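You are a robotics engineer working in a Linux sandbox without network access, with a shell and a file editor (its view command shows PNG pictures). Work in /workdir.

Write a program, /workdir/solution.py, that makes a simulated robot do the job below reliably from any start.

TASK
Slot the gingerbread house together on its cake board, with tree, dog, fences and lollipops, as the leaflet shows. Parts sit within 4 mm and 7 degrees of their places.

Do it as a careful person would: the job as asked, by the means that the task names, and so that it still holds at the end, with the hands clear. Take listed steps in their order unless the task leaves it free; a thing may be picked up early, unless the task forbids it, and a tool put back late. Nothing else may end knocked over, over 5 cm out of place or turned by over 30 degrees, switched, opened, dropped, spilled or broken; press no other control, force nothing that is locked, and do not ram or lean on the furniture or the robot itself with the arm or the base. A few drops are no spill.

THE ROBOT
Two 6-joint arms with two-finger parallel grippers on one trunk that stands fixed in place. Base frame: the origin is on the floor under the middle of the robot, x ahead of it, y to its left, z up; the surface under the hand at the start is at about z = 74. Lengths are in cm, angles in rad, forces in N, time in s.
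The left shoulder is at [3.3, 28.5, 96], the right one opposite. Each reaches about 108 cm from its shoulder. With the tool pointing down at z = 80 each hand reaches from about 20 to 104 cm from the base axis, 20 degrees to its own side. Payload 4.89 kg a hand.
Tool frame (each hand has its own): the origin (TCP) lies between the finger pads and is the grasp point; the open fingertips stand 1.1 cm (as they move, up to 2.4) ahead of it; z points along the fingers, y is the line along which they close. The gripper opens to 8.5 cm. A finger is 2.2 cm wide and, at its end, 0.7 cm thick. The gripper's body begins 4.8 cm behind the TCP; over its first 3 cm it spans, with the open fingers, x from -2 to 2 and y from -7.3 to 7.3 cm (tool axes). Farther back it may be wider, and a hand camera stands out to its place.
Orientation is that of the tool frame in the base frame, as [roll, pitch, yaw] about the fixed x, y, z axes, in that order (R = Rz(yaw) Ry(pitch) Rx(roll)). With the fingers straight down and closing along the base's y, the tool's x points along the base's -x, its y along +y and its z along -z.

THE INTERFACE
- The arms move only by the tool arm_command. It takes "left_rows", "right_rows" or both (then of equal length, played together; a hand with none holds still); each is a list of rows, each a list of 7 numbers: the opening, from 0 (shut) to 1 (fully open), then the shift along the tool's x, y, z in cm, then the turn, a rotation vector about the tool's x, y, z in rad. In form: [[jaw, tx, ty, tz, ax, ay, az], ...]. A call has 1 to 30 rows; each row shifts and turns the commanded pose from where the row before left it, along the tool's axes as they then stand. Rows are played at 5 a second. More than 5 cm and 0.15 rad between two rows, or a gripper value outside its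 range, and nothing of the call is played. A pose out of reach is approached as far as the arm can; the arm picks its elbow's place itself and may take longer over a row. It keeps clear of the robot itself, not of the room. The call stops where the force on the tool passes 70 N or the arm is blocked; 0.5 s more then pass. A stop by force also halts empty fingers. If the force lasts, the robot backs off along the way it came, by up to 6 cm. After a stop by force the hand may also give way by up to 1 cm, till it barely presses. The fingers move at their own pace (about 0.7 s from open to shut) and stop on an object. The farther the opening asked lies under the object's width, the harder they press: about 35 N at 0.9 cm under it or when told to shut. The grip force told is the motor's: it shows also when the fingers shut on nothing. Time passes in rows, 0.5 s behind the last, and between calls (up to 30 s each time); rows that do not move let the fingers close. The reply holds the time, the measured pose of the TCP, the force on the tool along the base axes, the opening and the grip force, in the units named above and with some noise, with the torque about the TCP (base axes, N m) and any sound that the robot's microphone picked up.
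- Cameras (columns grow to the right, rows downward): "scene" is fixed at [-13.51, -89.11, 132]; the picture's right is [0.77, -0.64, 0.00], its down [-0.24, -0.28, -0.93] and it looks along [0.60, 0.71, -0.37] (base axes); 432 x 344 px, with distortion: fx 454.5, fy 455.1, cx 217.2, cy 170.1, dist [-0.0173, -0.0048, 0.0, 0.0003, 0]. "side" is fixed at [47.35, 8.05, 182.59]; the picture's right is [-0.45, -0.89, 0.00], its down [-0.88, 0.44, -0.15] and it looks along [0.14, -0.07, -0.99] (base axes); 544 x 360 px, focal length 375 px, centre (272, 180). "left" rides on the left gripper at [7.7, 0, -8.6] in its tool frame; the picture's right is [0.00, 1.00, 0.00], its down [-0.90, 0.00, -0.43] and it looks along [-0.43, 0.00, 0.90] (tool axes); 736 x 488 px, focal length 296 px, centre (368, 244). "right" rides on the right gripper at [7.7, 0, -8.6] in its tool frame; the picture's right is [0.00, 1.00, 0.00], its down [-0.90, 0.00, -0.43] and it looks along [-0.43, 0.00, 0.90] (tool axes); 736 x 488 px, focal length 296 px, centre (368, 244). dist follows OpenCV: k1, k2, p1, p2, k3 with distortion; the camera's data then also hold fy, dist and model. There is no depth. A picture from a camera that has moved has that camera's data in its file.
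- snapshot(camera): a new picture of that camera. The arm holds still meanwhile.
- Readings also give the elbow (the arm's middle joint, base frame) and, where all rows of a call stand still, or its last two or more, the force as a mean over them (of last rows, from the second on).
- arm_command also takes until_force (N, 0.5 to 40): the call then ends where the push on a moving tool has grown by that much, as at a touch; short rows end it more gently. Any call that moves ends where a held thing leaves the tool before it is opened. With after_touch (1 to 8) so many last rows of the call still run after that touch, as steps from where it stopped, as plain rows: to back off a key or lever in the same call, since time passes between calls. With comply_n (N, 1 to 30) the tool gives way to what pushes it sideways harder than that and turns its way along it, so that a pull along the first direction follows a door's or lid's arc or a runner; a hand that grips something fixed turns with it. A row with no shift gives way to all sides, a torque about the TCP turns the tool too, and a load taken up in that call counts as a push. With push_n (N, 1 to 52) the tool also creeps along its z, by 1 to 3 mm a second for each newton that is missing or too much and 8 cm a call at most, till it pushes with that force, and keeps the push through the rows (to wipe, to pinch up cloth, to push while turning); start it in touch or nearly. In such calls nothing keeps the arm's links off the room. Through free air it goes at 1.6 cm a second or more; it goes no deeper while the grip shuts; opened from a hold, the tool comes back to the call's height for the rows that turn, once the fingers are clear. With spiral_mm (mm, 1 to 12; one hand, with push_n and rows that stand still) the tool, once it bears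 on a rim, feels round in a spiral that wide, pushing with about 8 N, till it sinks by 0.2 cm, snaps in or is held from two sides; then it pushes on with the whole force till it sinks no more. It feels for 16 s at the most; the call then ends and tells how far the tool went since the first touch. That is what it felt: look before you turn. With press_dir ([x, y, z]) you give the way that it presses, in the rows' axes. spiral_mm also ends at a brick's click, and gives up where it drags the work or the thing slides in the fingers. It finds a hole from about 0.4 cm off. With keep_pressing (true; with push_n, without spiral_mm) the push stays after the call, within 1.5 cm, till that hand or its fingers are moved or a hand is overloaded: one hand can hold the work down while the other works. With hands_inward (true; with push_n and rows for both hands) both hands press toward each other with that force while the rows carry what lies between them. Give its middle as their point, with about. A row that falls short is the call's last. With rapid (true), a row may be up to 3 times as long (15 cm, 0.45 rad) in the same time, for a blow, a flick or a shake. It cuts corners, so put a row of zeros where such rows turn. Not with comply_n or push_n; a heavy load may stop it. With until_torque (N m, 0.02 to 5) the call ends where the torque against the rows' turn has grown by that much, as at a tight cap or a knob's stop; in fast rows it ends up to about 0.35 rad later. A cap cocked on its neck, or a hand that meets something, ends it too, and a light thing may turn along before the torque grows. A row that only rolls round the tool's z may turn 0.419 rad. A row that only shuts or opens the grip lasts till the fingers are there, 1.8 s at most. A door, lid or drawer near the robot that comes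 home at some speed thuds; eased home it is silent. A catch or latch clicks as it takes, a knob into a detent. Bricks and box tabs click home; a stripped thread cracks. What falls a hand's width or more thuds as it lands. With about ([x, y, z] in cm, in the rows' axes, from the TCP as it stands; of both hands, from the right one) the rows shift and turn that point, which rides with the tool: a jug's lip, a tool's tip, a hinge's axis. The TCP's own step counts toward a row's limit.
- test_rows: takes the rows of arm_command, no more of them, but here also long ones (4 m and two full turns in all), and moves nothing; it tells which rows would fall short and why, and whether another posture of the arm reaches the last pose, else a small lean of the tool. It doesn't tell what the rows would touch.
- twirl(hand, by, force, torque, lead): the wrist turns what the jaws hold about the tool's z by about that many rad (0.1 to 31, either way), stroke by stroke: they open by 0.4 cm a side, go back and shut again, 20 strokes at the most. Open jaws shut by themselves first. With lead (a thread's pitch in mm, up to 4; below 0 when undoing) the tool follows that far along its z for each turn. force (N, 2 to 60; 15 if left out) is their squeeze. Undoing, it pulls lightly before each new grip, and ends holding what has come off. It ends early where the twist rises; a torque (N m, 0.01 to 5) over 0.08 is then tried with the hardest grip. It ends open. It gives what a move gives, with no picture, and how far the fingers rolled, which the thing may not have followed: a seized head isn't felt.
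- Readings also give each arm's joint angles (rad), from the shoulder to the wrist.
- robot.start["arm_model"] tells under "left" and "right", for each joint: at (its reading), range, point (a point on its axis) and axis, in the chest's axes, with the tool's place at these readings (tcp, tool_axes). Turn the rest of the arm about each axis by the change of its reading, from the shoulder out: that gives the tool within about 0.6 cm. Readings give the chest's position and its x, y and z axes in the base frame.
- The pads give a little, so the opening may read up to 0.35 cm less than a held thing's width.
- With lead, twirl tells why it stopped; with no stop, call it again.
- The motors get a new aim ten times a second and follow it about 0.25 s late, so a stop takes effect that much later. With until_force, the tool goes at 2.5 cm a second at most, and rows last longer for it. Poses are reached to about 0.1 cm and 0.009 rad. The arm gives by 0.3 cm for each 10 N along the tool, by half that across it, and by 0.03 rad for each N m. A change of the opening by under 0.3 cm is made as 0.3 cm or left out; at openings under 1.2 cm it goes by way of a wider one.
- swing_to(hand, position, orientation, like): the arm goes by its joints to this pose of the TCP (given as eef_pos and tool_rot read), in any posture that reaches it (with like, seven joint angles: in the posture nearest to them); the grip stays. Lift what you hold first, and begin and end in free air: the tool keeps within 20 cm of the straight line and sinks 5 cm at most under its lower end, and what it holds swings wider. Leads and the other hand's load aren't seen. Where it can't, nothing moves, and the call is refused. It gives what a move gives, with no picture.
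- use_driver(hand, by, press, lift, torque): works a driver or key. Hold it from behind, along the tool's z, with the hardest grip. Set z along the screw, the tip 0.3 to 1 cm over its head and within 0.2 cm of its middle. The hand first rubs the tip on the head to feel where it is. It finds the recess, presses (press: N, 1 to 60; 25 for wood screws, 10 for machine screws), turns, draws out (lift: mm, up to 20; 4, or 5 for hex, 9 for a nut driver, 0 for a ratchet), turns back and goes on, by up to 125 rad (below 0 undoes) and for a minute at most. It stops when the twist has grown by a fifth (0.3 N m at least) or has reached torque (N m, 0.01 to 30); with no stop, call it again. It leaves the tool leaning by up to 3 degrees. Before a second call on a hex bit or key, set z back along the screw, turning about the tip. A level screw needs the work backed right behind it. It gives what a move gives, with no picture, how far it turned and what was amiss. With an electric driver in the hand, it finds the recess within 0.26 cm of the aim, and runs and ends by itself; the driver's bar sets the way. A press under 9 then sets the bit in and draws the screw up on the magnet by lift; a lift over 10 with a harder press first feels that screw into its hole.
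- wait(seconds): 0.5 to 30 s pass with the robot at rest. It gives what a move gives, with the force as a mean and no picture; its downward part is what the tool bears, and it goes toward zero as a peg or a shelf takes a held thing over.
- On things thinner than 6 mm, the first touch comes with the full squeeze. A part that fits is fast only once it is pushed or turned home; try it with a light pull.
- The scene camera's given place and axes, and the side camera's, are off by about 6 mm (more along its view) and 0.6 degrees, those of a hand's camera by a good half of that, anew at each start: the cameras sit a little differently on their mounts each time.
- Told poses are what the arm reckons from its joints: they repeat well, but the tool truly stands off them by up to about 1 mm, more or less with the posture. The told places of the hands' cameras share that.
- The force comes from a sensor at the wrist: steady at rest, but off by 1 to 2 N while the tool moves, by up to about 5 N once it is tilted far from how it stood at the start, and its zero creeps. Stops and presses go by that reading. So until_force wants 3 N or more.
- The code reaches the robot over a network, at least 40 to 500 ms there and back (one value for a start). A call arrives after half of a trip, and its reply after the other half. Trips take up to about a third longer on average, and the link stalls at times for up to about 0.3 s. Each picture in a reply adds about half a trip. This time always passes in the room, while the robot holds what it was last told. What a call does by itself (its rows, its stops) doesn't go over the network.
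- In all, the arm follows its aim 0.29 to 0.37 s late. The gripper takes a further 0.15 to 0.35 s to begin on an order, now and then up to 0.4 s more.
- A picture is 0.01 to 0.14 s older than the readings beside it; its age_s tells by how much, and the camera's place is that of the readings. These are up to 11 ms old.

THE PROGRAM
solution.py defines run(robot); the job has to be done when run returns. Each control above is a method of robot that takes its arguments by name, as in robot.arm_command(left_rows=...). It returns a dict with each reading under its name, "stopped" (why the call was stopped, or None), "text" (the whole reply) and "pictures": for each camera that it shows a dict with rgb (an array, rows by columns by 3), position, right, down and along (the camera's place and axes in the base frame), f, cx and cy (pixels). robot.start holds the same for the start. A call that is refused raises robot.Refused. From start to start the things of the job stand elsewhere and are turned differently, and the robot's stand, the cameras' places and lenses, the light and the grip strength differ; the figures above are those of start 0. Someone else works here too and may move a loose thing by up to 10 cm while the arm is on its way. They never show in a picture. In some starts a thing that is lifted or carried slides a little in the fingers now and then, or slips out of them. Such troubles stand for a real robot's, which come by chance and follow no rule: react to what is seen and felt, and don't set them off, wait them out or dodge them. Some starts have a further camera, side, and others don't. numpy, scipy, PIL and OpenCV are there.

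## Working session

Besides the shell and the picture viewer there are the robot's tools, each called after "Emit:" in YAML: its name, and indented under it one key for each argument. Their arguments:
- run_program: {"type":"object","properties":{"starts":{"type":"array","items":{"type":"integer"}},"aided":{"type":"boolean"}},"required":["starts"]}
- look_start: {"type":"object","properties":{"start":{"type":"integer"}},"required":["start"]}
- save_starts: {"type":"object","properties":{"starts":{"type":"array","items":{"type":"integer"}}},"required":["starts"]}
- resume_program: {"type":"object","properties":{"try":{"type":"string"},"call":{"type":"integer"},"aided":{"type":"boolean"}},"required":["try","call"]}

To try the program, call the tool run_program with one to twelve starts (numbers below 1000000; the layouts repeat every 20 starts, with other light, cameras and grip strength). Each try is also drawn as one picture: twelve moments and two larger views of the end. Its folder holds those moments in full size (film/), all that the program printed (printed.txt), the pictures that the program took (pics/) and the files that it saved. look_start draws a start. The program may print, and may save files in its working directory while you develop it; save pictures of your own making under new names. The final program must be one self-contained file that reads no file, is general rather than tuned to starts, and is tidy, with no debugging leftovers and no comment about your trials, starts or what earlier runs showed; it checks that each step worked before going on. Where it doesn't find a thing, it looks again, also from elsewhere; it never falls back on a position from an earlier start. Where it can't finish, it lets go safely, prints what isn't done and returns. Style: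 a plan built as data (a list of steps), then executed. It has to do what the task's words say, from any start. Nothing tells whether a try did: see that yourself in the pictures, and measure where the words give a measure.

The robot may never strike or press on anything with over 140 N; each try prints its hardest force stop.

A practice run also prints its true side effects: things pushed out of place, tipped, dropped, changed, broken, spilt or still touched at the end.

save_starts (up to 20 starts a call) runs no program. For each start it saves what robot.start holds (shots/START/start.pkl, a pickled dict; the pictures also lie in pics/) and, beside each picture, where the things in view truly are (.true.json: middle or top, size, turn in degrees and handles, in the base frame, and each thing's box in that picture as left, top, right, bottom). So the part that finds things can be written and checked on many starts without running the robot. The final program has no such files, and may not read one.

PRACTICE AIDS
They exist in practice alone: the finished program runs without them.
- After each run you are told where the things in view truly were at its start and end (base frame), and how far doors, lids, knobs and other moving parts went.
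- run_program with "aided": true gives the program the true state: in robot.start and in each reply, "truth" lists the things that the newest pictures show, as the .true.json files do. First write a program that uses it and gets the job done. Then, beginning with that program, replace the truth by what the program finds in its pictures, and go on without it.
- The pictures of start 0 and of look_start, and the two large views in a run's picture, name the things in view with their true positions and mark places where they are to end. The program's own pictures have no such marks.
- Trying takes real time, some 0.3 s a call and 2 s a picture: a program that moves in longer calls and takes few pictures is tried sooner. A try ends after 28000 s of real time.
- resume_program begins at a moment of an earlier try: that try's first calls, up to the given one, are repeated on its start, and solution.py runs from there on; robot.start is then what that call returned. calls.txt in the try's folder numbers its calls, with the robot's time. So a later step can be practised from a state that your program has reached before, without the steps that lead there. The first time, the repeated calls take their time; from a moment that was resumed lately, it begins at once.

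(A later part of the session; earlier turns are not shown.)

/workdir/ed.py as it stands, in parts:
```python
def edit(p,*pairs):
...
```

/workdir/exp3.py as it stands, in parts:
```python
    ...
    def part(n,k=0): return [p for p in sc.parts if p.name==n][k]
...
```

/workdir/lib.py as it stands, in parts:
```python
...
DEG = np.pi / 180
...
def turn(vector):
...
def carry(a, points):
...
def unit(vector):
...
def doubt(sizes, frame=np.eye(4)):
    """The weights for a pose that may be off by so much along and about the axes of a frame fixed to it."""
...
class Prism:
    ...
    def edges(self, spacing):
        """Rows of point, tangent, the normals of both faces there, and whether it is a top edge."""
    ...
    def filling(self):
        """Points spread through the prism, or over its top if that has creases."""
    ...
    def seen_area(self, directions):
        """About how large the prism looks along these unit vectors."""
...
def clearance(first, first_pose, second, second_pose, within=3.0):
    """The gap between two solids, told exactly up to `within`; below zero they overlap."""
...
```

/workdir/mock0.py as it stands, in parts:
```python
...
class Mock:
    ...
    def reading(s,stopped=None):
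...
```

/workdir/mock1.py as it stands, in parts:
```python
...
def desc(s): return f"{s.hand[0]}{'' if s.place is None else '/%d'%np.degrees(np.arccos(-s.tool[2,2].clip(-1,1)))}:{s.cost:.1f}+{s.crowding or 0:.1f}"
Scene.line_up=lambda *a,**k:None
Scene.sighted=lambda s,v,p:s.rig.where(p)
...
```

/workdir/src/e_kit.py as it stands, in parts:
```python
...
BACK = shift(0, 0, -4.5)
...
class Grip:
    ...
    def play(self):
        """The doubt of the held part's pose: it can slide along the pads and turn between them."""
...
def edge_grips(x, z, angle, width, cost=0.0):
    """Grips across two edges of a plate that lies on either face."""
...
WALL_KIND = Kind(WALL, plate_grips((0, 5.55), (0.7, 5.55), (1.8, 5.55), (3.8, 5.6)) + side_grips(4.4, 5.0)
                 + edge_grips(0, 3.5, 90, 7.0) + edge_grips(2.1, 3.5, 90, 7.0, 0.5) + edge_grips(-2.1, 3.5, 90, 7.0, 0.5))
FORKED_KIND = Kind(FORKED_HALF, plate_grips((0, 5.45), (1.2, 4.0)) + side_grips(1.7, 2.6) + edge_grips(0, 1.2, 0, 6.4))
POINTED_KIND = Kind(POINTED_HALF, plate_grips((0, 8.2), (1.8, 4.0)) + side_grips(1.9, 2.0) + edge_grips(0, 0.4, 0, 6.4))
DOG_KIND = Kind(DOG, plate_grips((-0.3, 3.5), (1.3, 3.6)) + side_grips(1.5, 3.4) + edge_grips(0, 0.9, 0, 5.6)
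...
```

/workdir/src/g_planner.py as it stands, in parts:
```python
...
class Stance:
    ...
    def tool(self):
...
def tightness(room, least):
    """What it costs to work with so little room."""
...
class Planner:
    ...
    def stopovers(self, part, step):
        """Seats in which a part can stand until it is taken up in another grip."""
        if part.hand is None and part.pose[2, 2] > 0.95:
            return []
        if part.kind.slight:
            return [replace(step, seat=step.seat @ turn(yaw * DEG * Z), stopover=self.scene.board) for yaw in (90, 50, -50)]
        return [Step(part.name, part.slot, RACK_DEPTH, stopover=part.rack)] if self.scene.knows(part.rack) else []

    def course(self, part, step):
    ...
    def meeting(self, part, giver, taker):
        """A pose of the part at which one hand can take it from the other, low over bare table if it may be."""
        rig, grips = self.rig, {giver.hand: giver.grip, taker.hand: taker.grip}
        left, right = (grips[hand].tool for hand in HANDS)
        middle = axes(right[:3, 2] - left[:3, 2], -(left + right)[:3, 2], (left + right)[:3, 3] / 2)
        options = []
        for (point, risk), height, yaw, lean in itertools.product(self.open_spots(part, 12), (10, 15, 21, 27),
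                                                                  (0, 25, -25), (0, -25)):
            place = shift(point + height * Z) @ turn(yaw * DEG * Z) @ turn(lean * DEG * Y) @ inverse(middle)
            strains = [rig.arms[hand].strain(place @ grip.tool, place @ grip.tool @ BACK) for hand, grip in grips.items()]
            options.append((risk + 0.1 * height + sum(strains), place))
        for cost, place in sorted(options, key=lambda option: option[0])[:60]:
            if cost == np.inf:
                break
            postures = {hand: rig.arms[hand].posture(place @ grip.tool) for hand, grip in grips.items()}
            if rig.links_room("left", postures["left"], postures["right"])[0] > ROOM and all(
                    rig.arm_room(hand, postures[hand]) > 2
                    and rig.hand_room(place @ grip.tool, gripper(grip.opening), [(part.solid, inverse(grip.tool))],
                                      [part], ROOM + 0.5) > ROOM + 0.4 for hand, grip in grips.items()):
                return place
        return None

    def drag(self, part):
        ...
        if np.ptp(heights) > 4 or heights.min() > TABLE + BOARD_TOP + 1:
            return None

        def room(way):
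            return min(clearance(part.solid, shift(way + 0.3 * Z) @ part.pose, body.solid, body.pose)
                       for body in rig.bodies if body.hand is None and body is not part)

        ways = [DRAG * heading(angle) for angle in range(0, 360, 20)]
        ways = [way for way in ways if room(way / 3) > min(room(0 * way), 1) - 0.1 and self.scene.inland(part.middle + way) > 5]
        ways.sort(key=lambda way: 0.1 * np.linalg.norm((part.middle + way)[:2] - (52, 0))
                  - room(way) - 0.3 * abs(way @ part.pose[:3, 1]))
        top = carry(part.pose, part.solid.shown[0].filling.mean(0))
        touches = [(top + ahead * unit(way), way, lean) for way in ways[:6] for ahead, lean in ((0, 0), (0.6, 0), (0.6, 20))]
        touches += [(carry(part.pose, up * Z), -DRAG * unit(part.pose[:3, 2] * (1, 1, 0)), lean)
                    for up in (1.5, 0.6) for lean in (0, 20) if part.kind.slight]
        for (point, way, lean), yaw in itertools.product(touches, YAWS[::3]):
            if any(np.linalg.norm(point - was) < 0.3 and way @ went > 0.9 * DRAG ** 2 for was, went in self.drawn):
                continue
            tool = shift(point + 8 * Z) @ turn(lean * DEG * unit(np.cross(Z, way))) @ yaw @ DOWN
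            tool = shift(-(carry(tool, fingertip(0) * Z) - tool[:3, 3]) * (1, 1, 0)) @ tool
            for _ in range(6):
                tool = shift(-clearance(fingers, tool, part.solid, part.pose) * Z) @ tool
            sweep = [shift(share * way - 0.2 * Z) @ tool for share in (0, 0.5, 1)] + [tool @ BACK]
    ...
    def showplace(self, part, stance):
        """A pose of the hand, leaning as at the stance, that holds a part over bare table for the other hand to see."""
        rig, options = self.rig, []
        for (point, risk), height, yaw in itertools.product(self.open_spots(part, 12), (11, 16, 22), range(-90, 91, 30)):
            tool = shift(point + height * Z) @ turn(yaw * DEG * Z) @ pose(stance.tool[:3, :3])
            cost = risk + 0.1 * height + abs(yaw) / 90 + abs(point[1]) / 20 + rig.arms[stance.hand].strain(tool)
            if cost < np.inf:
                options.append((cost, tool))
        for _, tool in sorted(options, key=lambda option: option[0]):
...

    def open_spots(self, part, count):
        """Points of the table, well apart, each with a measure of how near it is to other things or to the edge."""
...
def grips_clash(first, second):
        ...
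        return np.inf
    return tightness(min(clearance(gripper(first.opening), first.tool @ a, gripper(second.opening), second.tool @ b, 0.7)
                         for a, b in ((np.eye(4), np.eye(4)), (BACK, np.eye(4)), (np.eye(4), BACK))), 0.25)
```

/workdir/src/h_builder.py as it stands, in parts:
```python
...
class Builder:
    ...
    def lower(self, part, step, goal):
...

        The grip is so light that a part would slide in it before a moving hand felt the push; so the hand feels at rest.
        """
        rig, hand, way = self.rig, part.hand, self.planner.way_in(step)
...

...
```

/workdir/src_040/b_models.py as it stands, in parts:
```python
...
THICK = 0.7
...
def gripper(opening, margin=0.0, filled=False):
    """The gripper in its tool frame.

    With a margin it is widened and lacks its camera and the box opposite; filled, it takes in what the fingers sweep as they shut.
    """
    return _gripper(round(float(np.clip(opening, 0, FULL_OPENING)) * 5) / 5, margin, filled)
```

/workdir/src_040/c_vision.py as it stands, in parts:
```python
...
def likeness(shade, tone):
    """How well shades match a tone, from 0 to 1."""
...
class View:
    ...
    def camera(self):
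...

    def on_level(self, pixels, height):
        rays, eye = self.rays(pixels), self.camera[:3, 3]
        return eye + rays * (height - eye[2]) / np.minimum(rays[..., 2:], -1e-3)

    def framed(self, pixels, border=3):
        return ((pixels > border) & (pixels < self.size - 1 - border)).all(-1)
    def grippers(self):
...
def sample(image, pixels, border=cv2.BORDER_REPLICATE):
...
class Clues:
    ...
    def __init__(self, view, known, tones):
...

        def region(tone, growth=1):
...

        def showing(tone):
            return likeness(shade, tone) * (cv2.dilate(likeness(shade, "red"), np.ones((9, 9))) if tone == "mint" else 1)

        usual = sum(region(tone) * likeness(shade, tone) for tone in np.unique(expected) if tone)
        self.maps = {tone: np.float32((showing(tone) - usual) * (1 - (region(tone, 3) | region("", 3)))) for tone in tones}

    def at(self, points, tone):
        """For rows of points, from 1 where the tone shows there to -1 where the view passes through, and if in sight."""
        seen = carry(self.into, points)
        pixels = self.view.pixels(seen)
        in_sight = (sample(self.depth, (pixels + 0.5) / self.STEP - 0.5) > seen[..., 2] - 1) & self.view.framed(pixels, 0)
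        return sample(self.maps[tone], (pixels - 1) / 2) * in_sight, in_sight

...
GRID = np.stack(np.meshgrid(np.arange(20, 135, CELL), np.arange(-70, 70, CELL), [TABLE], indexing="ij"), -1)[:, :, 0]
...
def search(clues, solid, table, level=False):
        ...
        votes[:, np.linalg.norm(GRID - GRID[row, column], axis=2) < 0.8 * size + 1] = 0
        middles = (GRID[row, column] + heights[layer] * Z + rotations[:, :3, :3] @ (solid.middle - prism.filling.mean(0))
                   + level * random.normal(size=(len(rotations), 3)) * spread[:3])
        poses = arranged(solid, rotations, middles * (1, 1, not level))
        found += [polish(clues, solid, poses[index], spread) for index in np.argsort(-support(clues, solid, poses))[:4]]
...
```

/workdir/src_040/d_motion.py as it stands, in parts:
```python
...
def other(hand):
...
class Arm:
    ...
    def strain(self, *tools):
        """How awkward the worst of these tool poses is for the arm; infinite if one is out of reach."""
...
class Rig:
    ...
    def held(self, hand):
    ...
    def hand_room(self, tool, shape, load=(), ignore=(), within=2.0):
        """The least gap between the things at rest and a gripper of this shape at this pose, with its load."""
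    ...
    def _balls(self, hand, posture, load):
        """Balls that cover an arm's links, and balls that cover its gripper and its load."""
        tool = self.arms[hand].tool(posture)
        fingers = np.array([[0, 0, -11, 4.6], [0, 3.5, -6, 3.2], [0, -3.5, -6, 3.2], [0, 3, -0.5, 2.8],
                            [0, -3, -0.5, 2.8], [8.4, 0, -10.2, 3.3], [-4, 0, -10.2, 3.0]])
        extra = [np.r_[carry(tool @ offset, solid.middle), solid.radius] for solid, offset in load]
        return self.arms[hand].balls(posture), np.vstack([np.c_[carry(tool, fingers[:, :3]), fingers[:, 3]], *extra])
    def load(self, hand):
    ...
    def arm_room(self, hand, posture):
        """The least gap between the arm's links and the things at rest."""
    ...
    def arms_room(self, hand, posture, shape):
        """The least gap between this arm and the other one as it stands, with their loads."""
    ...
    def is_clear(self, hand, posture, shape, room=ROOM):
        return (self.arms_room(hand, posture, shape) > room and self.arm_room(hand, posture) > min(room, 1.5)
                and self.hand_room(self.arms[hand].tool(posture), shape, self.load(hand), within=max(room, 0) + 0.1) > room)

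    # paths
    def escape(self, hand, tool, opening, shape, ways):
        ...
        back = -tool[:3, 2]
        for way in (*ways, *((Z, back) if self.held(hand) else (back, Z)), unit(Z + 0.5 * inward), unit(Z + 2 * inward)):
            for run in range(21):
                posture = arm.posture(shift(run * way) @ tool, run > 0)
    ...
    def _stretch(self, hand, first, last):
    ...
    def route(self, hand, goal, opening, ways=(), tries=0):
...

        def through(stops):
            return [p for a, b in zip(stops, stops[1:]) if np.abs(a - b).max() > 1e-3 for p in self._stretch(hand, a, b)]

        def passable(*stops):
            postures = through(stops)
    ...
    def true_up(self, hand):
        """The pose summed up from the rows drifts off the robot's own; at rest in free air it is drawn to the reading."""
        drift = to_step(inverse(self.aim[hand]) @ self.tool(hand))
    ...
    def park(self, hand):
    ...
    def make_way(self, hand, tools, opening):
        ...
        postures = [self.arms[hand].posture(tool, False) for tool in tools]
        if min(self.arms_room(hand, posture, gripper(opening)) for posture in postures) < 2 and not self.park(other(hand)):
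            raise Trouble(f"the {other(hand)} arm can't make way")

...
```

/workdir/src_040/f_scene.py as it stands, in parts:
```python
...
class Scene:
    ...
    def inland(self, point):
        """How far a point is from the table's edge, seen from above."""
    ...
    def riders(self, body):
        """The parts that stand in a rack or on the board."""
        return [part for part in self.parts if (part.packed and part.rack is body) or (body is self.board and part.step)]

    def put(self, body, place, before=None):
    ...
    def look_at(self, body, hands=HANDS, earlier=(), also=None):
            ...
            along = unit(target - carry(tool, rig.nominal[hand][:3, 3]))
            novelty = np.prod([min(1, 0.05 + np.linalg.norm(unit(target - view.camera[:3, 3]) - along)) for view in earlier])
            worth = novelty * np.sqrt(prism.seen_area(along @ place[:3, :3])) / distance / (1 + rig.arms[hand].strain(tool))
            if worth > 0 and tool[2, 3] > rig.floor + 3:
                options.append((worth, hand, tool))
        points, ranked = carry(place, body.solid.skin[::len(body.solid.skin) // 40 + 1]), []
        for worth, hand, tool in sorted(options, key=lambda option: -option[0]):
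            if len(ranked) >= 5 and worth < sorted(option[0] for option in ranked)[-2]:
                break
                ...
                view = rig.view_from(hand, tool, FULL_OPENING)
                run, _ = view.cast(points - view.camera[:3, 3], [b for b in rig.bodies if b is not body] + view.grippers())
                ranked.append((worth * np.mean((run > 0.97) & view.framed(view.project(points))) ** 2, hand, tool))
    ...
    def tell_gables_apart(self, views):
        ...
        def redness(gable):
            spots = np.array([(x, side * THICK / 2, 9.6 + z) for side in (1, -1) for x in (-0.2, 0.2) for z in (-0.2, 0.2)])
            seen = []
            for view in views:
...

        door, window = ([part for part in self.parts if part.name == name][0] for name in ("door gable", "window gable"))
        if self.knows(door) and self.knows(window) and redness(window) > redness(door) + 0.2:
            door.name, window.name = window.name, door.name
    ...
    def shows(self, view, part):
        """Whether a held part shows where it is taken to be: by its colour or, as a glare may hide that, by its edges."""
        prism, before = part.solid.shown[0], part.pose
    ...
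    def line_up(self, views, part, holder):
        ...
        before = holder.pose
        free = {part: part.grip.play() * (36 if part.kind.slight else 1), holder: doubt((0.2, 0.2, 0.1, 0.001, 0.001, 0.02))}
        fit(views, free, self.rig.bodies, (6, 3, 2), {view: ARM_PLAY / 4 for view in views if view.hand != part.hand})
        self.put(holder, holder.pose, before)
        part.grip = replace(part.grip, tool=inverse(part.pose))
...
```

```bash
cd /workdir && python3 - <<'E'
from ed import *
edit('src/b_models.py',('''    With a margin it is widened and lacks its camera and the box opposite; filled, it takes in what the fingers sweep as they shut.
''','''    With a margin it is widened and lacks its camera and the box opposite.
    Filled, it takes in what the fingers sweep as they shut.
'''))
edit('src/c_vision.py',
('''    def on_level(self, pixels, height):
        rays, eye = self.rays(pixels), self.camera[:3, 3]
        return eye + rays * (height - eye[2]) / np.minimum(rays[..., 2:], -1e-3)

''',''),
('''            return likeness(shade, tone) * (cv2.dilate(likeness(shade, "red"), np.ones((9, 9))) if tone == "mint" else 1)
''','''            striped = cv2.dilate(likeness(shade, "red"), np.ones((9, 9))) if tone == "mint" else 1
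            return likeness(shade, tone) * striped
'''),
('''        self.maps = {tone: np.float32((showing(tone) - usual) * (1 - (region(tone, 3) | region("", 3)))) for tone in tones}
''','''        self.maps = {tone: np.float32((showing(tone) - usual) * (1 - (region(tone, 3) | region("", 3))))
                     for tone in tones}
'''),
('"""For rows of points, from 1 where the tone shows there to -1 where the view passes through, and if in sight."""',
 '"""For rows of points, from 1 where the tone shows to -1 where the view passes through, and if in sight."""'),
('''        in_sight = (sample(self.depth, (pixels + 0.5) / self.STEP - 0.5) > seen[..., 2] - 1) & self.view.framed(pixels, 0)
''','''        depth = sample(self.depth, (pixels + 0.5) / self.STEP - 0.5)
        in_sight = (depth > seen[..., 2] - 1) & self.view.framed(pixels, 0)
'''),
('''        middles = (GRID[row, column] + heights[layer] * Z + rotations[:, :3, :3] @ (solid.middle - prism.filling.mean(0))
''','''        middles = (GRID[row, column] + heights[layer] * Z
                   + rotations[:, :3, :3] @ (solid.middle - prism.filling.mean(0))
'''))
edit('src/d_motion.py',
('''        return (self.arms_room(hand, posture, shape) > room and self.arm_room(hand, posture) > min(room, 1.5)
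                and self.hand_room(self.arms[hand].tool(posture), shape, self.load(hand), within=max(room, 0) + 0.1) > room)
''','''        tool = self.arms[hand].tool(posture)
        return (self.arms_room(hand, posture, shape) > room and self.arm_room(hand, posture) > min(room, 1.5)
                and self.hand_room(tool, shape, self.load(hand), within=max(room, 0) + 0.1) > room)
'''),
('''        for way in (*ways, *((Z, back) if self.held(hand) else (back, Z)), unit(Z + 0.5 * inward), unit(Z + 2 * inward)):
''','''        first = (Z, back) if self.held(hand) else (back, Z)
        for way in (*ways, *first, unit(Z + 0.5 * inward), unit(Z + 2 * inward)):
'''),
('''        def through(stops):
            return [p for a, b in zip(stops, stops[1:]) if np.abs(a - b).max() > 1e-3 for p in self._stretch(hand, a, b)]
''','''        def through(stops):
            return [posture for a, b in zip(stops, stops[1:]) if np.abs(a - b).max() > 1e-3
                    for posture in self._stretch(hand, a, b)]
'''),
('"""The pose summed up from the rows drifts off the robot\'s own; at rest in free air it is drawn to the reading."""',
 '"""The pose summed up from the rows drifts off the robot\'s own; at rest it is drawn to the reading."""'),
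('''        if min(self.arms_room(hand, posture, gripper(opening)) for posture in postures) < 2 and not self.park(other(hand)):
''','''        room = min(self.arms_room(hand, posture, gripper(opening)) for posture in postures)
        if room < 2 and not self.park(other(hand)):
'''))
edit('src/e_kit.py',
('''                 + edge_grips(0, 3.5, 90, 7.0) + edge_grips(2.1, 3.5, 90, 7.0, 0.5) + edge_grips(-2.1, 3.5, 90, 7.0, 0.5))
''','''                 + edge_grips(0, 3.5, 90, 7.0)
                 + edge_grips(2.1, 3.5, 90, 7.0, 0.5) + edge_grips(-2.1, 3.5, 90, 7.0, 0.5))
'''))
edit('src/f_scene.py',
('''        return [part for part in self.parts if (part.packed and part.rack is body) or (body is self.board and part.step)]
''','''        return [part for part in self.parts if (part.step if body is self.board else part.packed and part.rack is body)]
'''),
('''            novelty = np.prod([min(1, 0.05 + np.linalg.norm(unit(target - view.camera[:3, 3]) - along)) for view in earlier])
            worth = novelty * np.sqrt(prism.seen_area(along @ place[:3, :3])) / distance / (1 + rig.arms[hand].strain(tool))
''','''            novelty = np.prod([min(1, 0.05 + np.linalg.norm(unit(target - view.camera[:3, 3]) - along))
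                               for view in earlier])
            size = np.sqrt(prism.seen_area(along @ place[:3, :3])) / distance
            worth = novelty * size / (1 + rig.arms[hand].strain(tool))
'''),
('''        points, ranked = carry(place, body.solid.skin[::len(body.solid.skin) // 40 + 1]), []
''','''        points, ranked = carry(place, body.solid.skin[::len(body.solid.skin) // 40 + 1]), []
        blockers = [known for known in rig.bodies if known is not body]
'''),
('[b for b in rig.bodies if b is not body] + view.grippers())','blockers + view.grippers())'),
('''            spots = np.array([(x, side * THICK / 2, 9.6 + z) for side in (1, -1) for x in (-0.2, 0.2) for z in (-0.2, 0.2)])
''','''            spots = list(itertools.product((-0.2, 0.2), (THICK / 2, -THICK / 2), (9.4, 9.8)))
'''),
('''        door, window = ([part for part in self.parts if part.name == name][0] for name in ("door gable", "window gable"))
''','''        named = {part.name: part for part in self.parts}
        door, window = named["door gable"], named["window gable"]
'''),
('"""Whether a held part shows where it is taken to be: by its colour or, as a glare may hide that, by its edges."""',
 '"""Whether a held part shows where it is taken to be: by its colour or, under a glare, by its edges."""'),
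('''        free = {part: part.grip.play() * (36 if part.kind.slight else 1), holder: doubt((0.2, 0.2, 0.1, 0.001, 0.001, 0.02))}
''','''        free = {part: part.grip.play() * (36 if part.kind.slight else 1),
                holder: doubt((0.2, 0.2, 0.1, 0.001, 0.001, 0.02))}
'''))
edit('src/g_planner.py',
('''            return [replace(step, seat=step.seat @ turn(yaw * DEG * Z), stopover=self.scene.board) for yaw in (90, 50, -50)]
''','''            return [replace(step, seat=step.seat @ turn(yaw * DEG * Z), stopover=self.scene.board)
                    for yaw in (90, 50, -50)]
'''),
('''            strains = [rig.arms[hand].strain(place @ grip.tool, place @ grip.tool @ BACK) for hand, grip in grips.items()]
''','''            strains = [rig.arms[hand].strain(place @ grip.tool, place @ grip.tool @ BACK)
                       for hand, grip in grips.items()]
'''),
('''        ways = [way for way in ways if room(way / 3) > min(room(0 * way), 1) - 0.1 and self.scene.inland(part.middle + way) > 5]
''','''        ways = [way for way in ways
                if room(way / 3) > min(room(0 * way), 1) - 0.1 and self.scene.inland(part.middle + way) > 5]
'''),
('''        touches = [(top + ahead * unit(way), way, lean) for way in ways[:6] for ahead, lean in ((0, 0), (0.6, 0), (0.6, 20))]
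''','''        touches = [(top + ahead * unit(way), way, lean)
                   for way in ways[:6] for ahead, lean in ((0, 0), (0.6, 0), (0.6, 20))]
'''),
('''        rig, options = self.rig, []
        for (point, risk), height, yaw in itertools.product(self.open_spots(part, 12), (11, 16, 22), range(-90, 91, 30)):
''','''        rig, spots, options = self.rig, self.open_spots(part, 12), []
        for (point, risk), height, yaw in itertools.product(spots, (11, 16, 22), range(-90, 91, 30)):
'''),
('''    return tightness(min(clearance(gripper(first.opening), first.tool @ a, gripper(second.opening), second.tool @ b, 0.7)
                         for a, b in ((np.eye(4), np.eye(4)), (BACK, np.eye(4)), (np.eye(4), BACK))), 0.25)
''','''    room = min(clearance(gripper(first.opening), first.tool @ a, gripper(second.opening), second.tool @ b, 0.7)
               for a, b in ((np.eye(4), np.eye(4)), (BACK, np.eye(4)), (np.eye(4), BACK)))
    return tightness(room, 0.25)
'''))
edit('src/h_builder.py',
('''        The grip is so light that a part would slide in it before a moving hand felt the push; so the hand feels at rest.
''','''        In so light a grip a part would slide before a moving hand felt the push, so the hand feels at rest.
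'''))
E
awk 'length>120{print FILENAME":"FNR": "length": "$0}' src/*.py; python3 build.py && timeout 500 python3 mock1.py 0 1
```

```text
src/f_scene.py:176: 121:         """Further guesses for a lying lollipop whose stem may not have shown: on the white board or behind something."""
START 0 pepper[r/29:1.7+2.0 r/14:1.6+1.6] red lo[r/36:1.1+1.9 r/54:2.2+0.0]Traceback (most recent call last):
  File "/workdir/mock1.py", line 48, in <module>
    t=time.time(); robot=setup(n); lib.ATTEMPTS=6; print('START',n,end=''); run(robot); print(f'calls {robot.calls} pics {robot.pics} sim {robot.r["time"]:.0f} cpu {time.time()-t:.0f}',flush=True)
                                                                            ~~~^^^^^^^
  File "/workdir/lib.py", line 2528, in run
    builder.build()
    ~~~~~~~~~~~~~^^
  File "/workdir/lib.py", line 2143, in build
    self.carry_out(step)
    ~~~~~~~~~~~~~~^^^^^^
  File "/workdir/lib.py", line 2155, in carry_out
    self.deliver(part, step)
    ~~~~~~~~~~~~^^^^^^^^^^^^
  File "/workdir/lib.py", line 2289, in deliver
    if self.lay_down(part, chain[1]) if len(chain) == 4 else self.set_in(part, goal, chain[1]):
                                                             ~~~~~~~~~~~^^^^^^^^^^^^^^^^^^^^^^
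  File "/workdir/lib.py", line 2338, in set_in
    self.plant(part, step, goal)
    ~~~~~~~~~~^^^^^^^^^^^^^^^^^^
  File "/workdir/lib.py", line 2407, in plant
    if (rig.force(hand) - zero) @ way > TOUCH or creep(first, rig.view(hand), part) > MOST_CREEP:
                                                 ~~~~~^^^^^^^^^^^^^^^^^^^^^^^^^^^^^
  File "/workdir/lib.py", line 601, in creep
    (before, clear), (after, still) = (find_edges(view, pixels, normals, body.solid.tones[index],
    ^^^^^^^^^^^^^^^^^^^^^^^^^^^^^^^
  File "/workdir/lib.py", line 601, in <genexpr>
    (before, clear), (after, still) = (find_edges(view, pixels, normals, body.solid.tones[index],
                                       ~~~~~~~~~~^^^^^^^^^^^^^^^^^^^^^^^^^^^^^^^^^^^^^^^^^^^^^^^^
                                                  np.zeros(len(index), bool), 6) for view in (first, second))
                                                  ^^^^^^^^^^^^^^^^^^^^^^^^^^^^^^
  File "/workdir/lib.py", line 568, in find_edges
    light = sample(view.light, pixels[:, None] + offsets[:, None] * normals[:, None])
                   ^^^^^^^^^^
    val = self.func(instance)
  File "/workdir/lib.py", line 469, in light
    return cv2.GaussianBlur(np.float32((self.rgb + 1.0) * self.mount.gains) ** GAMMA, (0, 0), 0.6)
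                                       ~~~~~~~~~~~~~~~~~^~~~~~~~~~~~~~~~~~
TypeError: unsupported operand type(s) for *: 'float' and 'NoneType'
```

```bash
cd /workdir && python3 - <<'E'
from ed import *
edit('src/f_scene.py',('"""Further guesses for a lying lollipop whose stem may not have shown: on the white board or behind something."""','"""Further guesses for a lying lollipop whose stem may not show: on the white board or behind something."""'))
edit('mock1.py',("Scene.line_up=","lib.creep=lambda *a:0\nScene.line_up="))
E
python3 build.py && timeout 500 python3 mock1.py 0 && python3 build.py devrun.py
```

```text
START 0 pepper[r/29:1.7+2.0 r/14:1.6+1.6] red lo[r/36:1.1+1.9 r/54:2.2+0.0] yellow[r/14:0.9+0.7 r/66:3.6+0.0]The gingerbread house is finished.
calls 498 pics 155 sim 1117 cpu 99
```

Emit:
run_program:
  starts: [49,51,54,56,57,58,60,61,63,66]
  aided: true

```text
start 49: the program ran to its end; ended at 2223 s after 820 calls; force stops 0; side effects: none; picture: runs/041_start49/film.png
truly, at the start (base frame, cm): cake board middle [59.3, -0.1, 75.3], turned -89.0 degrees; window gable middle [75.3, 26.5, 81.1], turned -90.0 degrees; door gable middle [70.3, 26.6, 81.1], turned -90.0 degrees; gingerbread wall middle [60.3, 26.7, 78.0], turned -90.0 degrees; gingerbread wall middle [65.3, 26.6, 78.0], turned -90.0 degrees; roof panel middle [46.2, 39.4, 75.3], turned -164.0 degrees; roof panel middle [46.8, -36.9, 75.3], turned -10.0 degrees; peppermint stick middle [39.7, -4.8, 74.7], turned 171.0 degrees; forked tree half middle [72.5, -26.3, 78.7], turned -101.0 degrees; pointed tree half middle [71.1, -34.0, 79.2], turned -101.0 degrees; gingerbread dog middle [67.9, -29.2, 77.8], turned -101.0 degrees; gingerbread fence middle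 [64.7, -24.8, 76.7], turned -101.0 degrees; gingerbread fence middle [63.2, -32.5, 76.7], turned -101.0 degrees; red lollipop middle [49.4, -25.1, 74.5], turned -67.0 degrees; yellow lollipop middle [76.3, -14.7, 74.5], turned -99.0 degrees; biscuit rack middle [67.9, -29.4, 75.0], turned -101.0 degrees
truly, at the end (base frame, cm): cake board middle [59.3, -0.1, 75.3], turned -89.0 degrees; window gable middle [66.3, -6.0, 81.8], turned -89.0 degrees; door gable middle [58.3, -6.2, 81.8], turned -89.0 degrees; gingerbread wall middle [62.4, -11.6, 80.1], turned -179.0 degrees; gingerbread wall middle [62.1, -0.5, 80.1], turned 1.0 degrees; roof panel middle [62.1, -1.7, 86.9], turned -89.0 degrees; roof panel middle [62.3, -10.5, 86.9], turned 91.0 degrees; peppermint stick middle [62.4, -6.1, 89.3], turned 91.0 degrees; forked tree half middle [64.3, 10.5, 79.4], turned -89.0 degrees; pointed tree half middle [64.3, 10.5, 81.3], turned -179.0 degrees; gingerbread dog middle [56.9, 7.5, 78.6], turned -89.0 degrees; gingerbread fence middle [51.0, 4.7, 77.5], turned -89.0 degrees; gingerbread fence middle [50.9, 11.5, 77.5], turned -89.0 degrees; red lollipop middle [51.6, -1.7, 78.9], turned 91.0 degrees; yellow lollipop middle [51.8, -10.7, 78.9], turned 92.0 degrees
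The gingerbread house is finished.

start 51: the program ran to its end; ended at 2433 s after 903 calls; force stops 0; side effects: none; picture: runs/041_start51/film.png
truly, at the start (base frame, cm): cake board middle [66.8, -0.4, 75.3], turned -5.0 degrees; window gable middle [86.5, 25.7, 81.1], turned -95.0 degrees; door gable middle [81.5, 26.1, 81.1], turned -95.0 degrees; gingerbread wall middle [71.5, 26.9, 78.0], turned -95.0 degrees; gingerbread wall middle [76.5, 26.5, 78.0], turned -95.0 degrees; roof panel middle [57.3, 34.0, 75.3], turned -121.0 degrees; roof panel middle [51.4, -25.9, 75.3], turned -4.0 degrees; peppermint stick middle [88.4, -32.8, 74.7], turned 159.0 degrees; forked tree half middle [72.9, -21.8, 78.7], turned -85.0 degrees; pointed tree half middle [73.6, -29.6, 79.2], turned -85.0 degrees; gingerbread dog middle [69.2, -25.9, 77.8], turned -85.0 degrees; gingerbread fence middle [64.9, -22.6, 76.7], turned -85.0 degrees; gingerbread fence middle [65.6, -30.4, 76.7], turned -85.0 degrees; red lollipop middle [86.9, -22.5, 74.5], turned 101.0 degrees; yellow lollipop middle [73.9, -46.1, 74.5], turned 149.0 degrees; biscuit rack middle [69.3, -26.1, 75.0], turned -85.0 degrees
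truly, at the end (base frame, cm): cake board middle [66.8, -0.4, 75.3], turned -5.0 degrees; window gable middle [73.4, 5.8, 81.8], turned 175.0 degrees; door gable middle [72.7, -2.1, 81.8], turned 175.0 degrees; gingerbread wall middle [67.4, 2.4, 80.1], turned 84.0 degrees; gingerbread wall middle [78.5, 1.3, 80.1], turned 85.0 degrees; roof panel middle [68.7, 2.3, 86.9], turned 175.0 degrees; roof panel middle [77.4, 1.4, 86.9], turned -5.0 degrees; peppermint stick middle [73.0, 1.9, 89.3], turned 175.0 degrees; forked tree half middle [56.8, 5.8, 79.4], turned -5.0 degrees; pointed tree half middle [56.7, 5.7, 81.3], turned 85.0 degrees; gingerbread dog middle [58.9, -1.9, 78.6], turned -5.0 degrees; gingerbread fence middle [61.0, -8.1, 77.5], turned -5.0 degrees; gingerbread fence middle [54.2, -7.5, 77.5], turned -6.0 degrees; red lollipop middle [67.6, -8.3, 78.9], turned 174.0 degrees; yellow lollipop middle [76.4, -9.1, 78.9], turned 174.0 degrees
fence: the right hand didn't get there: stopped in row 10 (right hand): the held thing left the tool; the commanded pose is now the measured one
the fence has left the fingers
The gingerbread house is finished.

start 54: the program ran to its end; ended at 2211 s after 801 calls; force stops 0; side effects: none; picture: runs/041_start54/film.png
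truly, at the start (base frame, cm): cake board middle [69.5, 7.2, 75.3], turned -6.0 degrees; window gable middle [83.1, 38.3, 81.1], turned -75.0 degrees; door gable middle [78.2, 36.9, 81.1], turned -75.0 degrees; gingerbread wall middle [68.6, 34.3, 78.0], turned -75.0 degrees; gingerbread wall middle [73.4, 35.6, 78.0], turned -75.0 degrees; roof panel middle [55.3, 33.7, 75.3], turned 2.0 degrees; roof panel middle [54.0, -22.5, 75.3], turned 166.0 degrees; peppermint stick middle [88.5, -36.3, 74.7], turned 146.0 degrees; forked tree half middle [76.7, -24.4, 78.7], turned -83.0 degrees; pointed tree half middle [77.7, -32.2, 79.2], turned -83.0 degrees; gingerbread dog middle [73.2, -28.6, 77.8], turned -83.0 degrees; gingerbread fence middle [68.8, -25.5, 76.7], turned -83.0 degrees; gingerbread fence middle [69.8, -33.2, 76.7], turned -83.0 degrees; red lollipop middle [90.1, -24.6, 74.5], turned -71.0 degrees; yellow lollipop middle [62.0, -36.7, 74.5], turned -11.0 degrees; biscuit rack middle [73.2, -28.8, 75.0], turned -83.0 degrees
truly, at the end (base frame, cm): cake board middle [69.5, 7.2, 75.3], turned -6.0 degrees; window gable middle [76.2, 13.3, 81.8], turned -6.0 degrees; door gable middle [75.3, 5.4, 81.8], turned -6.0 degrees; gingerbread wall middle [70.1, 10.0, 80.1], turned -96.0 degrees; gingerbread wall middle [81.2, 8.7, 80.1], turned -96.0 degrees; roof panel middle [80.1, 8.9, 86.9], turned -6.0 degrees; roof panel middle [71.4, 9.9, 86.9], turned 174.0 degrees; peppermint stick middle [75.7, 9.5, 89.3], turned 174.0 degrees; forked tree half middle [59.6, 13.6, 79.4], turned -6.0 degrees; pointed tree half middle [59.6, 13.7, 81.3], turned 83.0 degrees; gingerbread dog middle [61.6, 5.9, 78.6], turned -6.0 degrees; gingerbread fence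 middle [63.6, -0.4, 77.5], turned -6.0 degrees; gingerbread fence middle [56.8, 0.4, 77.5], turned -6.0 degrees; red lollipop middle [70.0, -0.6, 78.9], turned 174.0 degrees; yellow lollipop middle [78.9, -1.6, 78.9], turned 174.0 degrees
The gingerbread house is finished.

start 56: the program ran to its end; ended at 2486 s after 931 calls; force stops 0; side effects: none; picture: runs/041_start56/film.png
truly, at the start (base frame, cm): cake board middle [74.6, 2.0, 75.3], turned -89.0 degrees; window gable middle [94.1, 33.1, 81.1], turned -96.0 degrees; door gable middle [89.1, 33.6, 81.1], turned -96.0 degrees; gingerbread wall middle [79.2, 34.6, 78.0], turned -96.0 degrees; gingerbread wall middle [84.2, 34.1, 78.0], turned -96.0 degrees; roof panel middle [65.5, 31.2, 75.3], turned 6.0 degrees; roof panel middle [63.8, -31.6, 75.3], turned -66.0 degrees; peppermint stick middle [62.1, -18.1, 74.7], turned 80.0 degrees; forked tree half middle [88.9, -22.9, 78.7], turned -64.0 degrees; pointed tree half middle [92.3, -29.9, 79.2], turned -64.0 degrees; gingerbread dog middle [86.9, -27.9, 77.8], turned -64.0 degrees; gingerbread fence middle [81.7, -26.3, 76.7], turned -64.0 degrees; gingerbread fence middle [85.0, -33.3, 76.7], turned -64.0 degrees; red lollipop middle [97.1, -2.4, 74.5], turned -1.0 degrees; yellow lollipop middle [95.8, -11.3, 74.5], turned -98.0 degrees
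truly, at the end (base frame, cm): cake board middle [74.6, 2.0, 75.3], turned -89.0 degrees; window gable middle [81.5, -4.0, 81.8], turned 91.0 degrees; door gable middle [73.6, -4.1, 81.8], turned 91.0 degrees; gingerbread wall middle [77.5, 1.5, 80.1], turned -180.0 degrees; gingerbread wall middle [77.7, -9.6, 80.1], turned -180.0 degrees; roof panel middle [77.4, 0.4, 86.9], turned 91.0 degrees; roof panel middle [77.6, -8.4, 86.9], turned -89.0 degrees; peppermint stick middle [77.5, -4.0, 89.3], turned 91.0 degrees; forked tree half middle [79.7, 12.6, 79.4], turned -89.0 degrees; pointed tree half middle [79.8, 12.6, 81.3], turned 1.0 degrees; gingerbread dog middle [72.3, 9.6, 78.6], turned -89.0 degrees; gingerbread fence middle [66.4, 6.8, 77.5], turned -89.0 degrees; gingerbread fence middle [66.3, 13.7, 77.5], turned 91.0 degrees; red lollipop middle [66.9, 0.2, 78.9], turned 90.0 degrees; yellow lollipop middle [67.0, -8.5, 78.9], turned 91.0 degrees
fence: the fence isn't in its seat
The gingerbread house is finished.

start 57: the program ran to its end; ended at 2292 s after 823 calls; force stops 0; side effects: none; picture: runs/041_start57/film.png
truly, at the start (base frame, cm): cake board middle [70.3, 2.7, 75.3], turned -90.0 degrees; window gable middle [88.5, 36.9, 81.1], turned -74.0 degrees; door gable middle [83.7, 35.5, 81.1], turned -74.0 degrees; gingerbread wall middle [74.1, 32.7, 78.0], turned -74.0 degrees; gingerbread wall middle [78.9, 34.1, 78.0], turned -74.0 degrees; roof panel middle [58.6, 29.8, 75.3], turned -35.0 degrees; roof panel middle [55.1, -21.3, 75.3], turned 90.0 degrees; peppermint stick middle [72.0, -39.4, 74.7], turned 22.0 degrees; forked tree half middle [79.5, -21.6, 78.7], turned -90.0 degrees; pointed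 tree half middle [79.5, -29.4, 79.2], turned -90.0 degrees; gingerbread dog middle [75.5, -25.3, 77.8], turned -90.0 degrees; gingerbread fence middle [71.5, -21.6, 76.7], turned -90.0 degrees; gingerbread fence middle [71.5, -29.4, 76.7], turned -90.0 degrees; red lollipop middle [89.1, -25.2, 74.5], turned 159.0 degrees; yellow lollipop middle [98.0, -36.0, 74.5], turned -80.0 degrees; biscuit rack middle [75.5, -25.5, 75.0], turned -90.0 degrees
truly, at the end (base frame, cm): cake board middle [70.3, 2.6, 75.3], turned -90.0 degrees; window gable middle [77.0, -3.5, 81.8], turned -90.0 degrees; door gable middle [69.1, -3.4, 81.8], turned -90.0 degrees; gingerbread wall middle [73.1, 2.1, 80.1], turned 0.0 degrees; gingerbread wall middle [73.0, -9.1, 80.1], turned 0.0 degrees; roof panel middle [73.0, 1.0, 86.9], turned -90.0 degrees; roof panel middle [73.0, -7.8, 86.9], turned 90.0 degrees; peppermint stick middle [73.1, -3.4, 89.3], turned 90.0 degrees; forked tree half middle [75.6, 13.0, 79.4], turned -90.0 degrees; pointed tree half middle [75.6, 13.0, 81.3], turned 0.0 degrees; gingerbread dog middle [68.1, 10.3, 78.6], turned -90.0 degrees; gingerbread fence middle [62.1, 7.7, 77.5], turned -90.0 degrees; gingerbread fence middle [62.1, 14.5, 77.5], turned 90.0 degrees; red lollipop middle [62.5, 1.1, 78.9], turned 90.0 degrees; yellow lollipop middle [62.4, -7.9, 78.9], turned 89.0 degrees
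The gingerbread house is finished.

start 58: the program ran to its end; ended at 2499 s after 872 calls; force stops 0; side effects: none; picture: runs/041_start58/film.png
truly, at the start (base frame, cm): cake board middle [58.7, 12.3, 75.3], turned 6.0 degrees; window gable middle [73.1, 36.4, 81.1], turned -100.0 degrees; door gable middle [68.2, 37.3, 81.1], turned -100.0 degrees; gingerbread wall middle [58.4, 39.1, 78.0], turned -100.0 degrees; gingerbread wall middle [63.3, 38.2, 78.0], turned -100.0 degrees; roof panel middle [48.3, 35.0, 75.3], turned -1.0 degrees; roof panel middle [45.8, -21.0, 75.3], turned -112.0 degrees; peppermint stick middle [76.3, -7.6, 74.7], turned -55.0 degrees; forked tree half middle [69.5, -16.6, 78.7], turned -90.0 degrees; pointed tree half middle [69.5, -24.4, 79.2], turned -90.0 degrees; gingerbread dog middle [65.5, -20.3, 77.8], turned -90.0 degrees; gingerbread fence middle [61.5, -16.6, 76.7], turned -90.0 degrees; gingerbread fence middle [61.5, -24.4, 76.7], turned -90.0 degrees; red lollipop middle [64.8, -35.2, 74.5], turned -64.0 degrees; yellow lollipop middle [48.1, -9.2, 74.5], turned 155.0 degrees; biscuit rack middle [65.5, -20.5, 75.0], turned -90.0 degrees
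truly, at the end (base frame, cm): cake board middle [58.7, 12.3, 75.3], turned 6.0 degrees; window gable middle [64.0, 19.6, 81.8], turned -174.0 degrees; door gable middle [64.8, 11.8, 81.8], turned -174.0 degrees; gingerbread wall middle [58.8, 15.1, 80.1], turned 96.0 degrees; gingerbread wall middle [69.9, 16.3, 80.1], turned 96.0 degrees; roof panel middle [60.1, 15.2, 86.9], turned 6.0 degrees; roof panel middle [68.8, 16.3, 86.9], turned -174.0 degrees; peppermint stick middle [64.4, 15.6, 89.3], turned 6.0 degrees; forked tree half middle [47.7, 16.4, 79.4], turned 6.0 degrees; pointed tree half middle [47.7, 16.4, 81.3], turned -84.0 degrees; gingerbread dog middle [51.3, 9.3, 78.6], turned 6.0 degrees; gingerbread fence middle [54.6, 3.6, 77.5], turned 6.0 degrees; gingerbread fence middle [47.8, 2.9, 77.5], turned 6.0 degrees; red lollipop middle [61.0, 4.5, 78.9], turned -174.0 degrees; yellow lollipop middle [69.8, 5.6, 78.9], turned -174.0 degrees
The gingerbread house is finished.

start 60: the program ran to its end; ended at 2276 s after 870 calls; force stops 0; side effects: none; picture: runs/041_start60/film.png
truly, at the start (base frame, cm): cake board middle [63.7, 10.2, 75.3], turned 9.0 degrees; window gable middle [82.9, 36.2, 81.1], turned -101.0 degrees; door gable middle [78.0, 37.2, 81.1], turned -101.0 degrees; gingerbread wall middle [68.2, 39.0, 78.0], turned -101.0 degrees; gingerbread wall middle [73.1, 38.1, 78.0], turned -101.0 degrees; roof panel middle [50.4, 34.9, 75.3], turned -167.0 degrees; roof panel middle [51.8, -26.2, 75.3], turned 152.0 degrees; peppermint stick middle [69.6, -30.9, 74.7], turned -101.0 degrees; forked tree half middle [74.5, -16.6, 78.7], turned -90.0 degrees; pointed tree half middle [74.5, -24.4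, 79.2], turned -90.0 degrees; gingerbread dog middle [70.5, -20.3, 77.8], turned -90.0 degrees; gingerbread fence middle [66.5, -16.6, 76.7], turned -90.0 degrees; gingerbread fence middle [66.5, -24.4, 76.7], turned -90.0 degrees; red lollipop middle [86.7, -20.6, 74.5], turned 9.0 degrees; yellow lollipop middle [73.9, -8.4, 75.0], turned 42.0 degrees; biscuit rack middle [75.5, 37.6, 75.0], turned -101.0 degrees
truly, at the end (base frame, cm): cake board middle [63.7, 10.2, 75.3], turned 9.0 degrees; window gable middle [68.6, 17.8, 81.8], turned -171.0 degrees; door gable middle [69.9, 10.0, 81.8], turned -171.0 degrees; gingerbread wall middle [74.7, 14.8, 80.1], turned 99.0 degrees; gingerbread wall middle [63.7, 12.9, 80.1], turned 99.0 degrees; roof panel middle [73.6, 14.6, 86.9], turned -171.0 degrees; roof panel middle [64.9, 13.2, 86.9], turned -171.0 degrees; peppermint stick middle [69.2, 14.0, 89.3], turned -171.0 degrees; forked tree half middle [52.5, 13.6, 79.4], turned -171.0 degrees; pointed tree half middle [52.5, 13.7, 81.3], turned -81.0 degrees; gingerbread dog middle [56.5, 6.7, 78.6], turned 9.0 degrees; gingerbread fence middle [60.2, 1.2, 77.5], turned 9.0 degrees; gingerbread fence middle [53.3, 0.2, 77.5], turned -171.0 degrees; red lollipop middle [66.5, 2.7, 78.9], turned -171.0 degrees; yellow lollipop middle [75.3, 4.1, 78.9], turned 9.0 degrees
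red lollipop: the red lollipop has missed its hole
yellow lollipop: no grip had room to take the yellow lollipop to its seat
The gingerbread house is finished.

start 61: the program ran to its end; ended at 2693 s after 976 calls; force stops 0; side effects: none; picture: runs/041_start61/film.png
truly, at the start (base frame, cm): cake board middle [63.6, 2.1, 75.3], turned -84.0 degrees; window gable middle [75.5, 30.3, 81.1], turned -99.0 degrees; door gable middle [70.6, 31.0, 81.1], turned -99.0 degrees; gingerbread wall middle [60.7, 32.5, 78.0], turned -99.0 degrees; gingerbread wall middle [65.6, 31.8, 78.0], turned -99.0 degrees; roof panel middle [47.3, 36.5, 75.3], turned 54.0 degrees; roof panel middle [43.2, -25.8, 75.3], turned -179.0 degrees; peppermint stick middle [63.6, -29.2, 76.6], turned 8.0 degrees; forked tree half middle [75.0, -23.8, 78.7], turned -82.0 degrees; pointed tree half middle [76.0, -31.5, 79.2], turned -82.0 degrees; gingerbread dog middle [71.5, -28.0, 77.8], turned -82.0 degrees; gingerbread fence middle [67.1, -24.8, 76.7], turned -82.0 degrees; gingerbread fence middle [68.1, -32.6, 76.7], turned -82.0 degrees; red lollipop middle [53.3, -36.9, 74.5], turned 25.0 degrees; yellow lollipop middle [79.8, -8.7, 74.5], turned -172.0 degrees; biscuit rack middle [71.5, -28.2, 75.0], turned -82.0 degrees
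truly, at the end (base frame, cm): cake board middle [63.7, 2.1, 75.3], turned -84.0 degrees; window gable middle [71.0, -3.2, 81.8], turned 96.0 degrees; door gable middle [63.1, -4.1, 81.8], turned -84.0 degrees; gingerbread wall middle [66.5, 1.9, 80.1], turned -174.0 degrees; gingerbread wall middle [67.6, -9.2, 80.1], turned -174.0 degrees; roof panel middle [66.5, 0.7, 86.9], turned 96.0 degrees; roof panel middle [67.5, -8.0, 86.9], turned 96.0 degrees; peppermint stick middle [67.0, -3.7, 89.3], turned 96.0 degrees; forked tree half middle [67.8, 13.1, 79.4], turned 96.0 degrees; pointed tree half middle [67.8, 13.0, 81.3], turned 6.0 degrees; gingerbread dog middle [60.7, 9.5, 78.6], turned -84.0 degrees; gingerbread fence middle [54.3, 13.0, 77.5], turned 96.0 degrees; gingerbread fence middle [55.0, 6.2, 77.5], turned 97.0 degrees; red lollipop middle [56.1, -0.3, 78.9], turned 96.0 degrees; yellow lollipop middle [56.8, -8.9, 78.9], turned 95.0 degrees
door gable: the door gable doesn't go in
roof panel: no grip had room to take the roof panel to its seat
red lollipop: no grip had room to take the red lollipop to its seat
The gingerbread house is finished.

start 63: the program ran to its end; ended at 2433 s after 824 calls; force stops 0; side effects: none; picture: runs/041_start63/film.png
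truly, at the start (base frame, cm): cake board middle [61.8, 4.3, 75.3], turned -93.0 degrees; window gable middle [78.2, 34.6, 81.1], turned -94.0 degrees; door gable middle [73.2, 34.9, 81.1], turned -94.0 degrees; gingerbread wall middle [63.2, 35.6, 78.0], turned -94.0 degrees; gingerbread wall middle [68.2, 35.2, 78.0], turned -94.0 degrees; roof panel middle [50.8, 34.5, 75.3], turned 34.0 degrees; roof panel middle [51.6, -34.1, 75.3], turned -20.0 degrees; peppermint stick middle [69.5, -37.6, 74.7], turned 103.0 degrees; forked tree half middle [75.9, -21.3, 78.7], turned -92.0 degrees; pointed tree half middle [75.6, -29.1, 79.2], turned -92.0 degrees; gingerbread dog middle [71.8, -24.8, 77.8], turned -92.0 degrees; gingerbread fence middle [67.9, -21.0, 76.7], turned -92.0 degrees; gingerbread fence middle [67.6, -28.8, 76.7], turned -92.0 degrees; red lollipop middle [82.9, 3.1, 74.5], turned -58.0 degrees; yellow lollipop middle [85.8, -9.3, 74.5], turned 1.0 degrees; biscuit rack middle [71.7, -25.0, 75.0], turned -92.0 degrees
truly, at the end (base frame, cm): cake board middle [61.8, 4.3, 75.3], turned -93.0 degrees; window gable middle [68.3, -2.0, 81.8], turned 87.0 degrees; door gable middle [60.3, -1.6, 81.8], turned 87.0 degrees; gingerbread wall middle [64.6, 3.7, 80.1], turned 177.0 degrees; gingerbread wall middle [64.0, -7.3, 80.1], turned 177.0 degrees; roof panel middle [64.5, 2.6, 86.9], turned 87.0 degrees; roof panel middle [64.0, -6.2, 86.9], turned -93.0 degrees; peppermint stick middle [64.3, -1.8, 89.3], turned 87.0 degrees; forked tree half middle [67.5, 14.5, 79.4], turned -93.0 degrees; pointed tree half middle [67.4, 14.4, 81.3], turned 177.0 degrees; gingerbread dog middle [60.0, 12.2, 78.6], turned -92.0 degrees; gingerbread fence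 middle [53.8, 9.7, 77.5], turned -93.0 degrees; gingerbread fence middle [54.2, 16.5, 77.5], turned -93.0 degrees; red lollipop middle [53.9, 2.9, 78.9], turned 87.0 degrees; yellow lollipop middle [53.7, -5.6, 78.9], turned 87.0 degrees
The gingerbread house is finished.

start 66: the program ran to its end; ended at 2297 s after 817 calls; force stops 0; side effects: none; picture: runs/041_start66/film.png
truly, at the start (base frame, cm): cake board middle [71.3, 9.6, 75.3], turned 173.0 degrees; window gable middle [88.4, 37.3, 81.1], turned -92.0 degrees; door gable middle [83.4, 37.5, 81.1], turned -92.0 degrees; gingerbread wall middle [73.4, 37.8, 78.0], turned -92.0 degrees; gingerbread wall middle [78.4, 37.7, 78.0], turned -92.0 degrees; roof panel middle [63.8, 39.6, 75.3], turned 6.0 degrees; roof panel middle [53.9, -17.6, 75.3], turned 166.0 degrees; peppermint stick middle [91.0, -18.7, 74.7], turned 47.0 degrees; forked tree half middle [78.1, -19.4, 78.7], turned -92.0 degrees; pointed tree half middle [77.8, -27.2, 79.2], turned -92.0 degrees; gingerbread dog middle [74.0, -23.0, 77.8], turned -92.0 degrees; gingerbread fence middle [70.1, -19.1, 76.7], turned -92.0 degrees; gingerbread fence middle [69.8, -26.9, 76.7], turned -92.0 degrees; red lollipop middle [69.7, -9.4, 74.5], turned 59.0 degrees; yellow lollipop middle [87.0, -8.2, 74.5], turned -92.0 degrees; biscuit rack middle [74.0, -23.2, 75.0], turned -92.0 degrees
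truly, at the end (base frame, cm): cake board middle [71.3, 9.6, 75.3], turned 173.0 degrees; window gable middle [64.5, 3.7, 81.8], turned 173.0 degrees; door gable middle [65.5, 11.6, 81.8], turned 173.0 degrees; gingerbread wall middle [70.5, 6.9, 80.1], turned 83.0 degrees; gingerbread wall middle [59.4, 8.4, 80.1], turned 83.0 degrees; roof panel middle [69.3, 7.2, 86.9], turned -7.0 degrees; roof panel middle [60.6, 8.2, 86.9], turned 173.0 degrees; peppermint stick middle [65.0, 7.6, 89.3], turned 173.0 degrees; forked tree half middle [81.1, 3.1, 79.4], turned 172.0 degrees; pointed tree half middle [81.1, 3.0, 81.3], turned -98.0 degrees; gingerbread dog middle [79.2, 10.9, 78.6], turned 173.0 degrees; gingerbread fence middle [84.1, 16.2, 77.5], turned -7.0 degrees; gingerbread fence middle [77.3, 17.2, 77.5], turned -7.0 degrees; red lollipop middle [70.7, 17.8, 78.9], turned -8.0 degrees; yellow lollipop middle [62.1, 18.7, 78.9], turned -8.0 degrees
The gingerbread house is finished.
```

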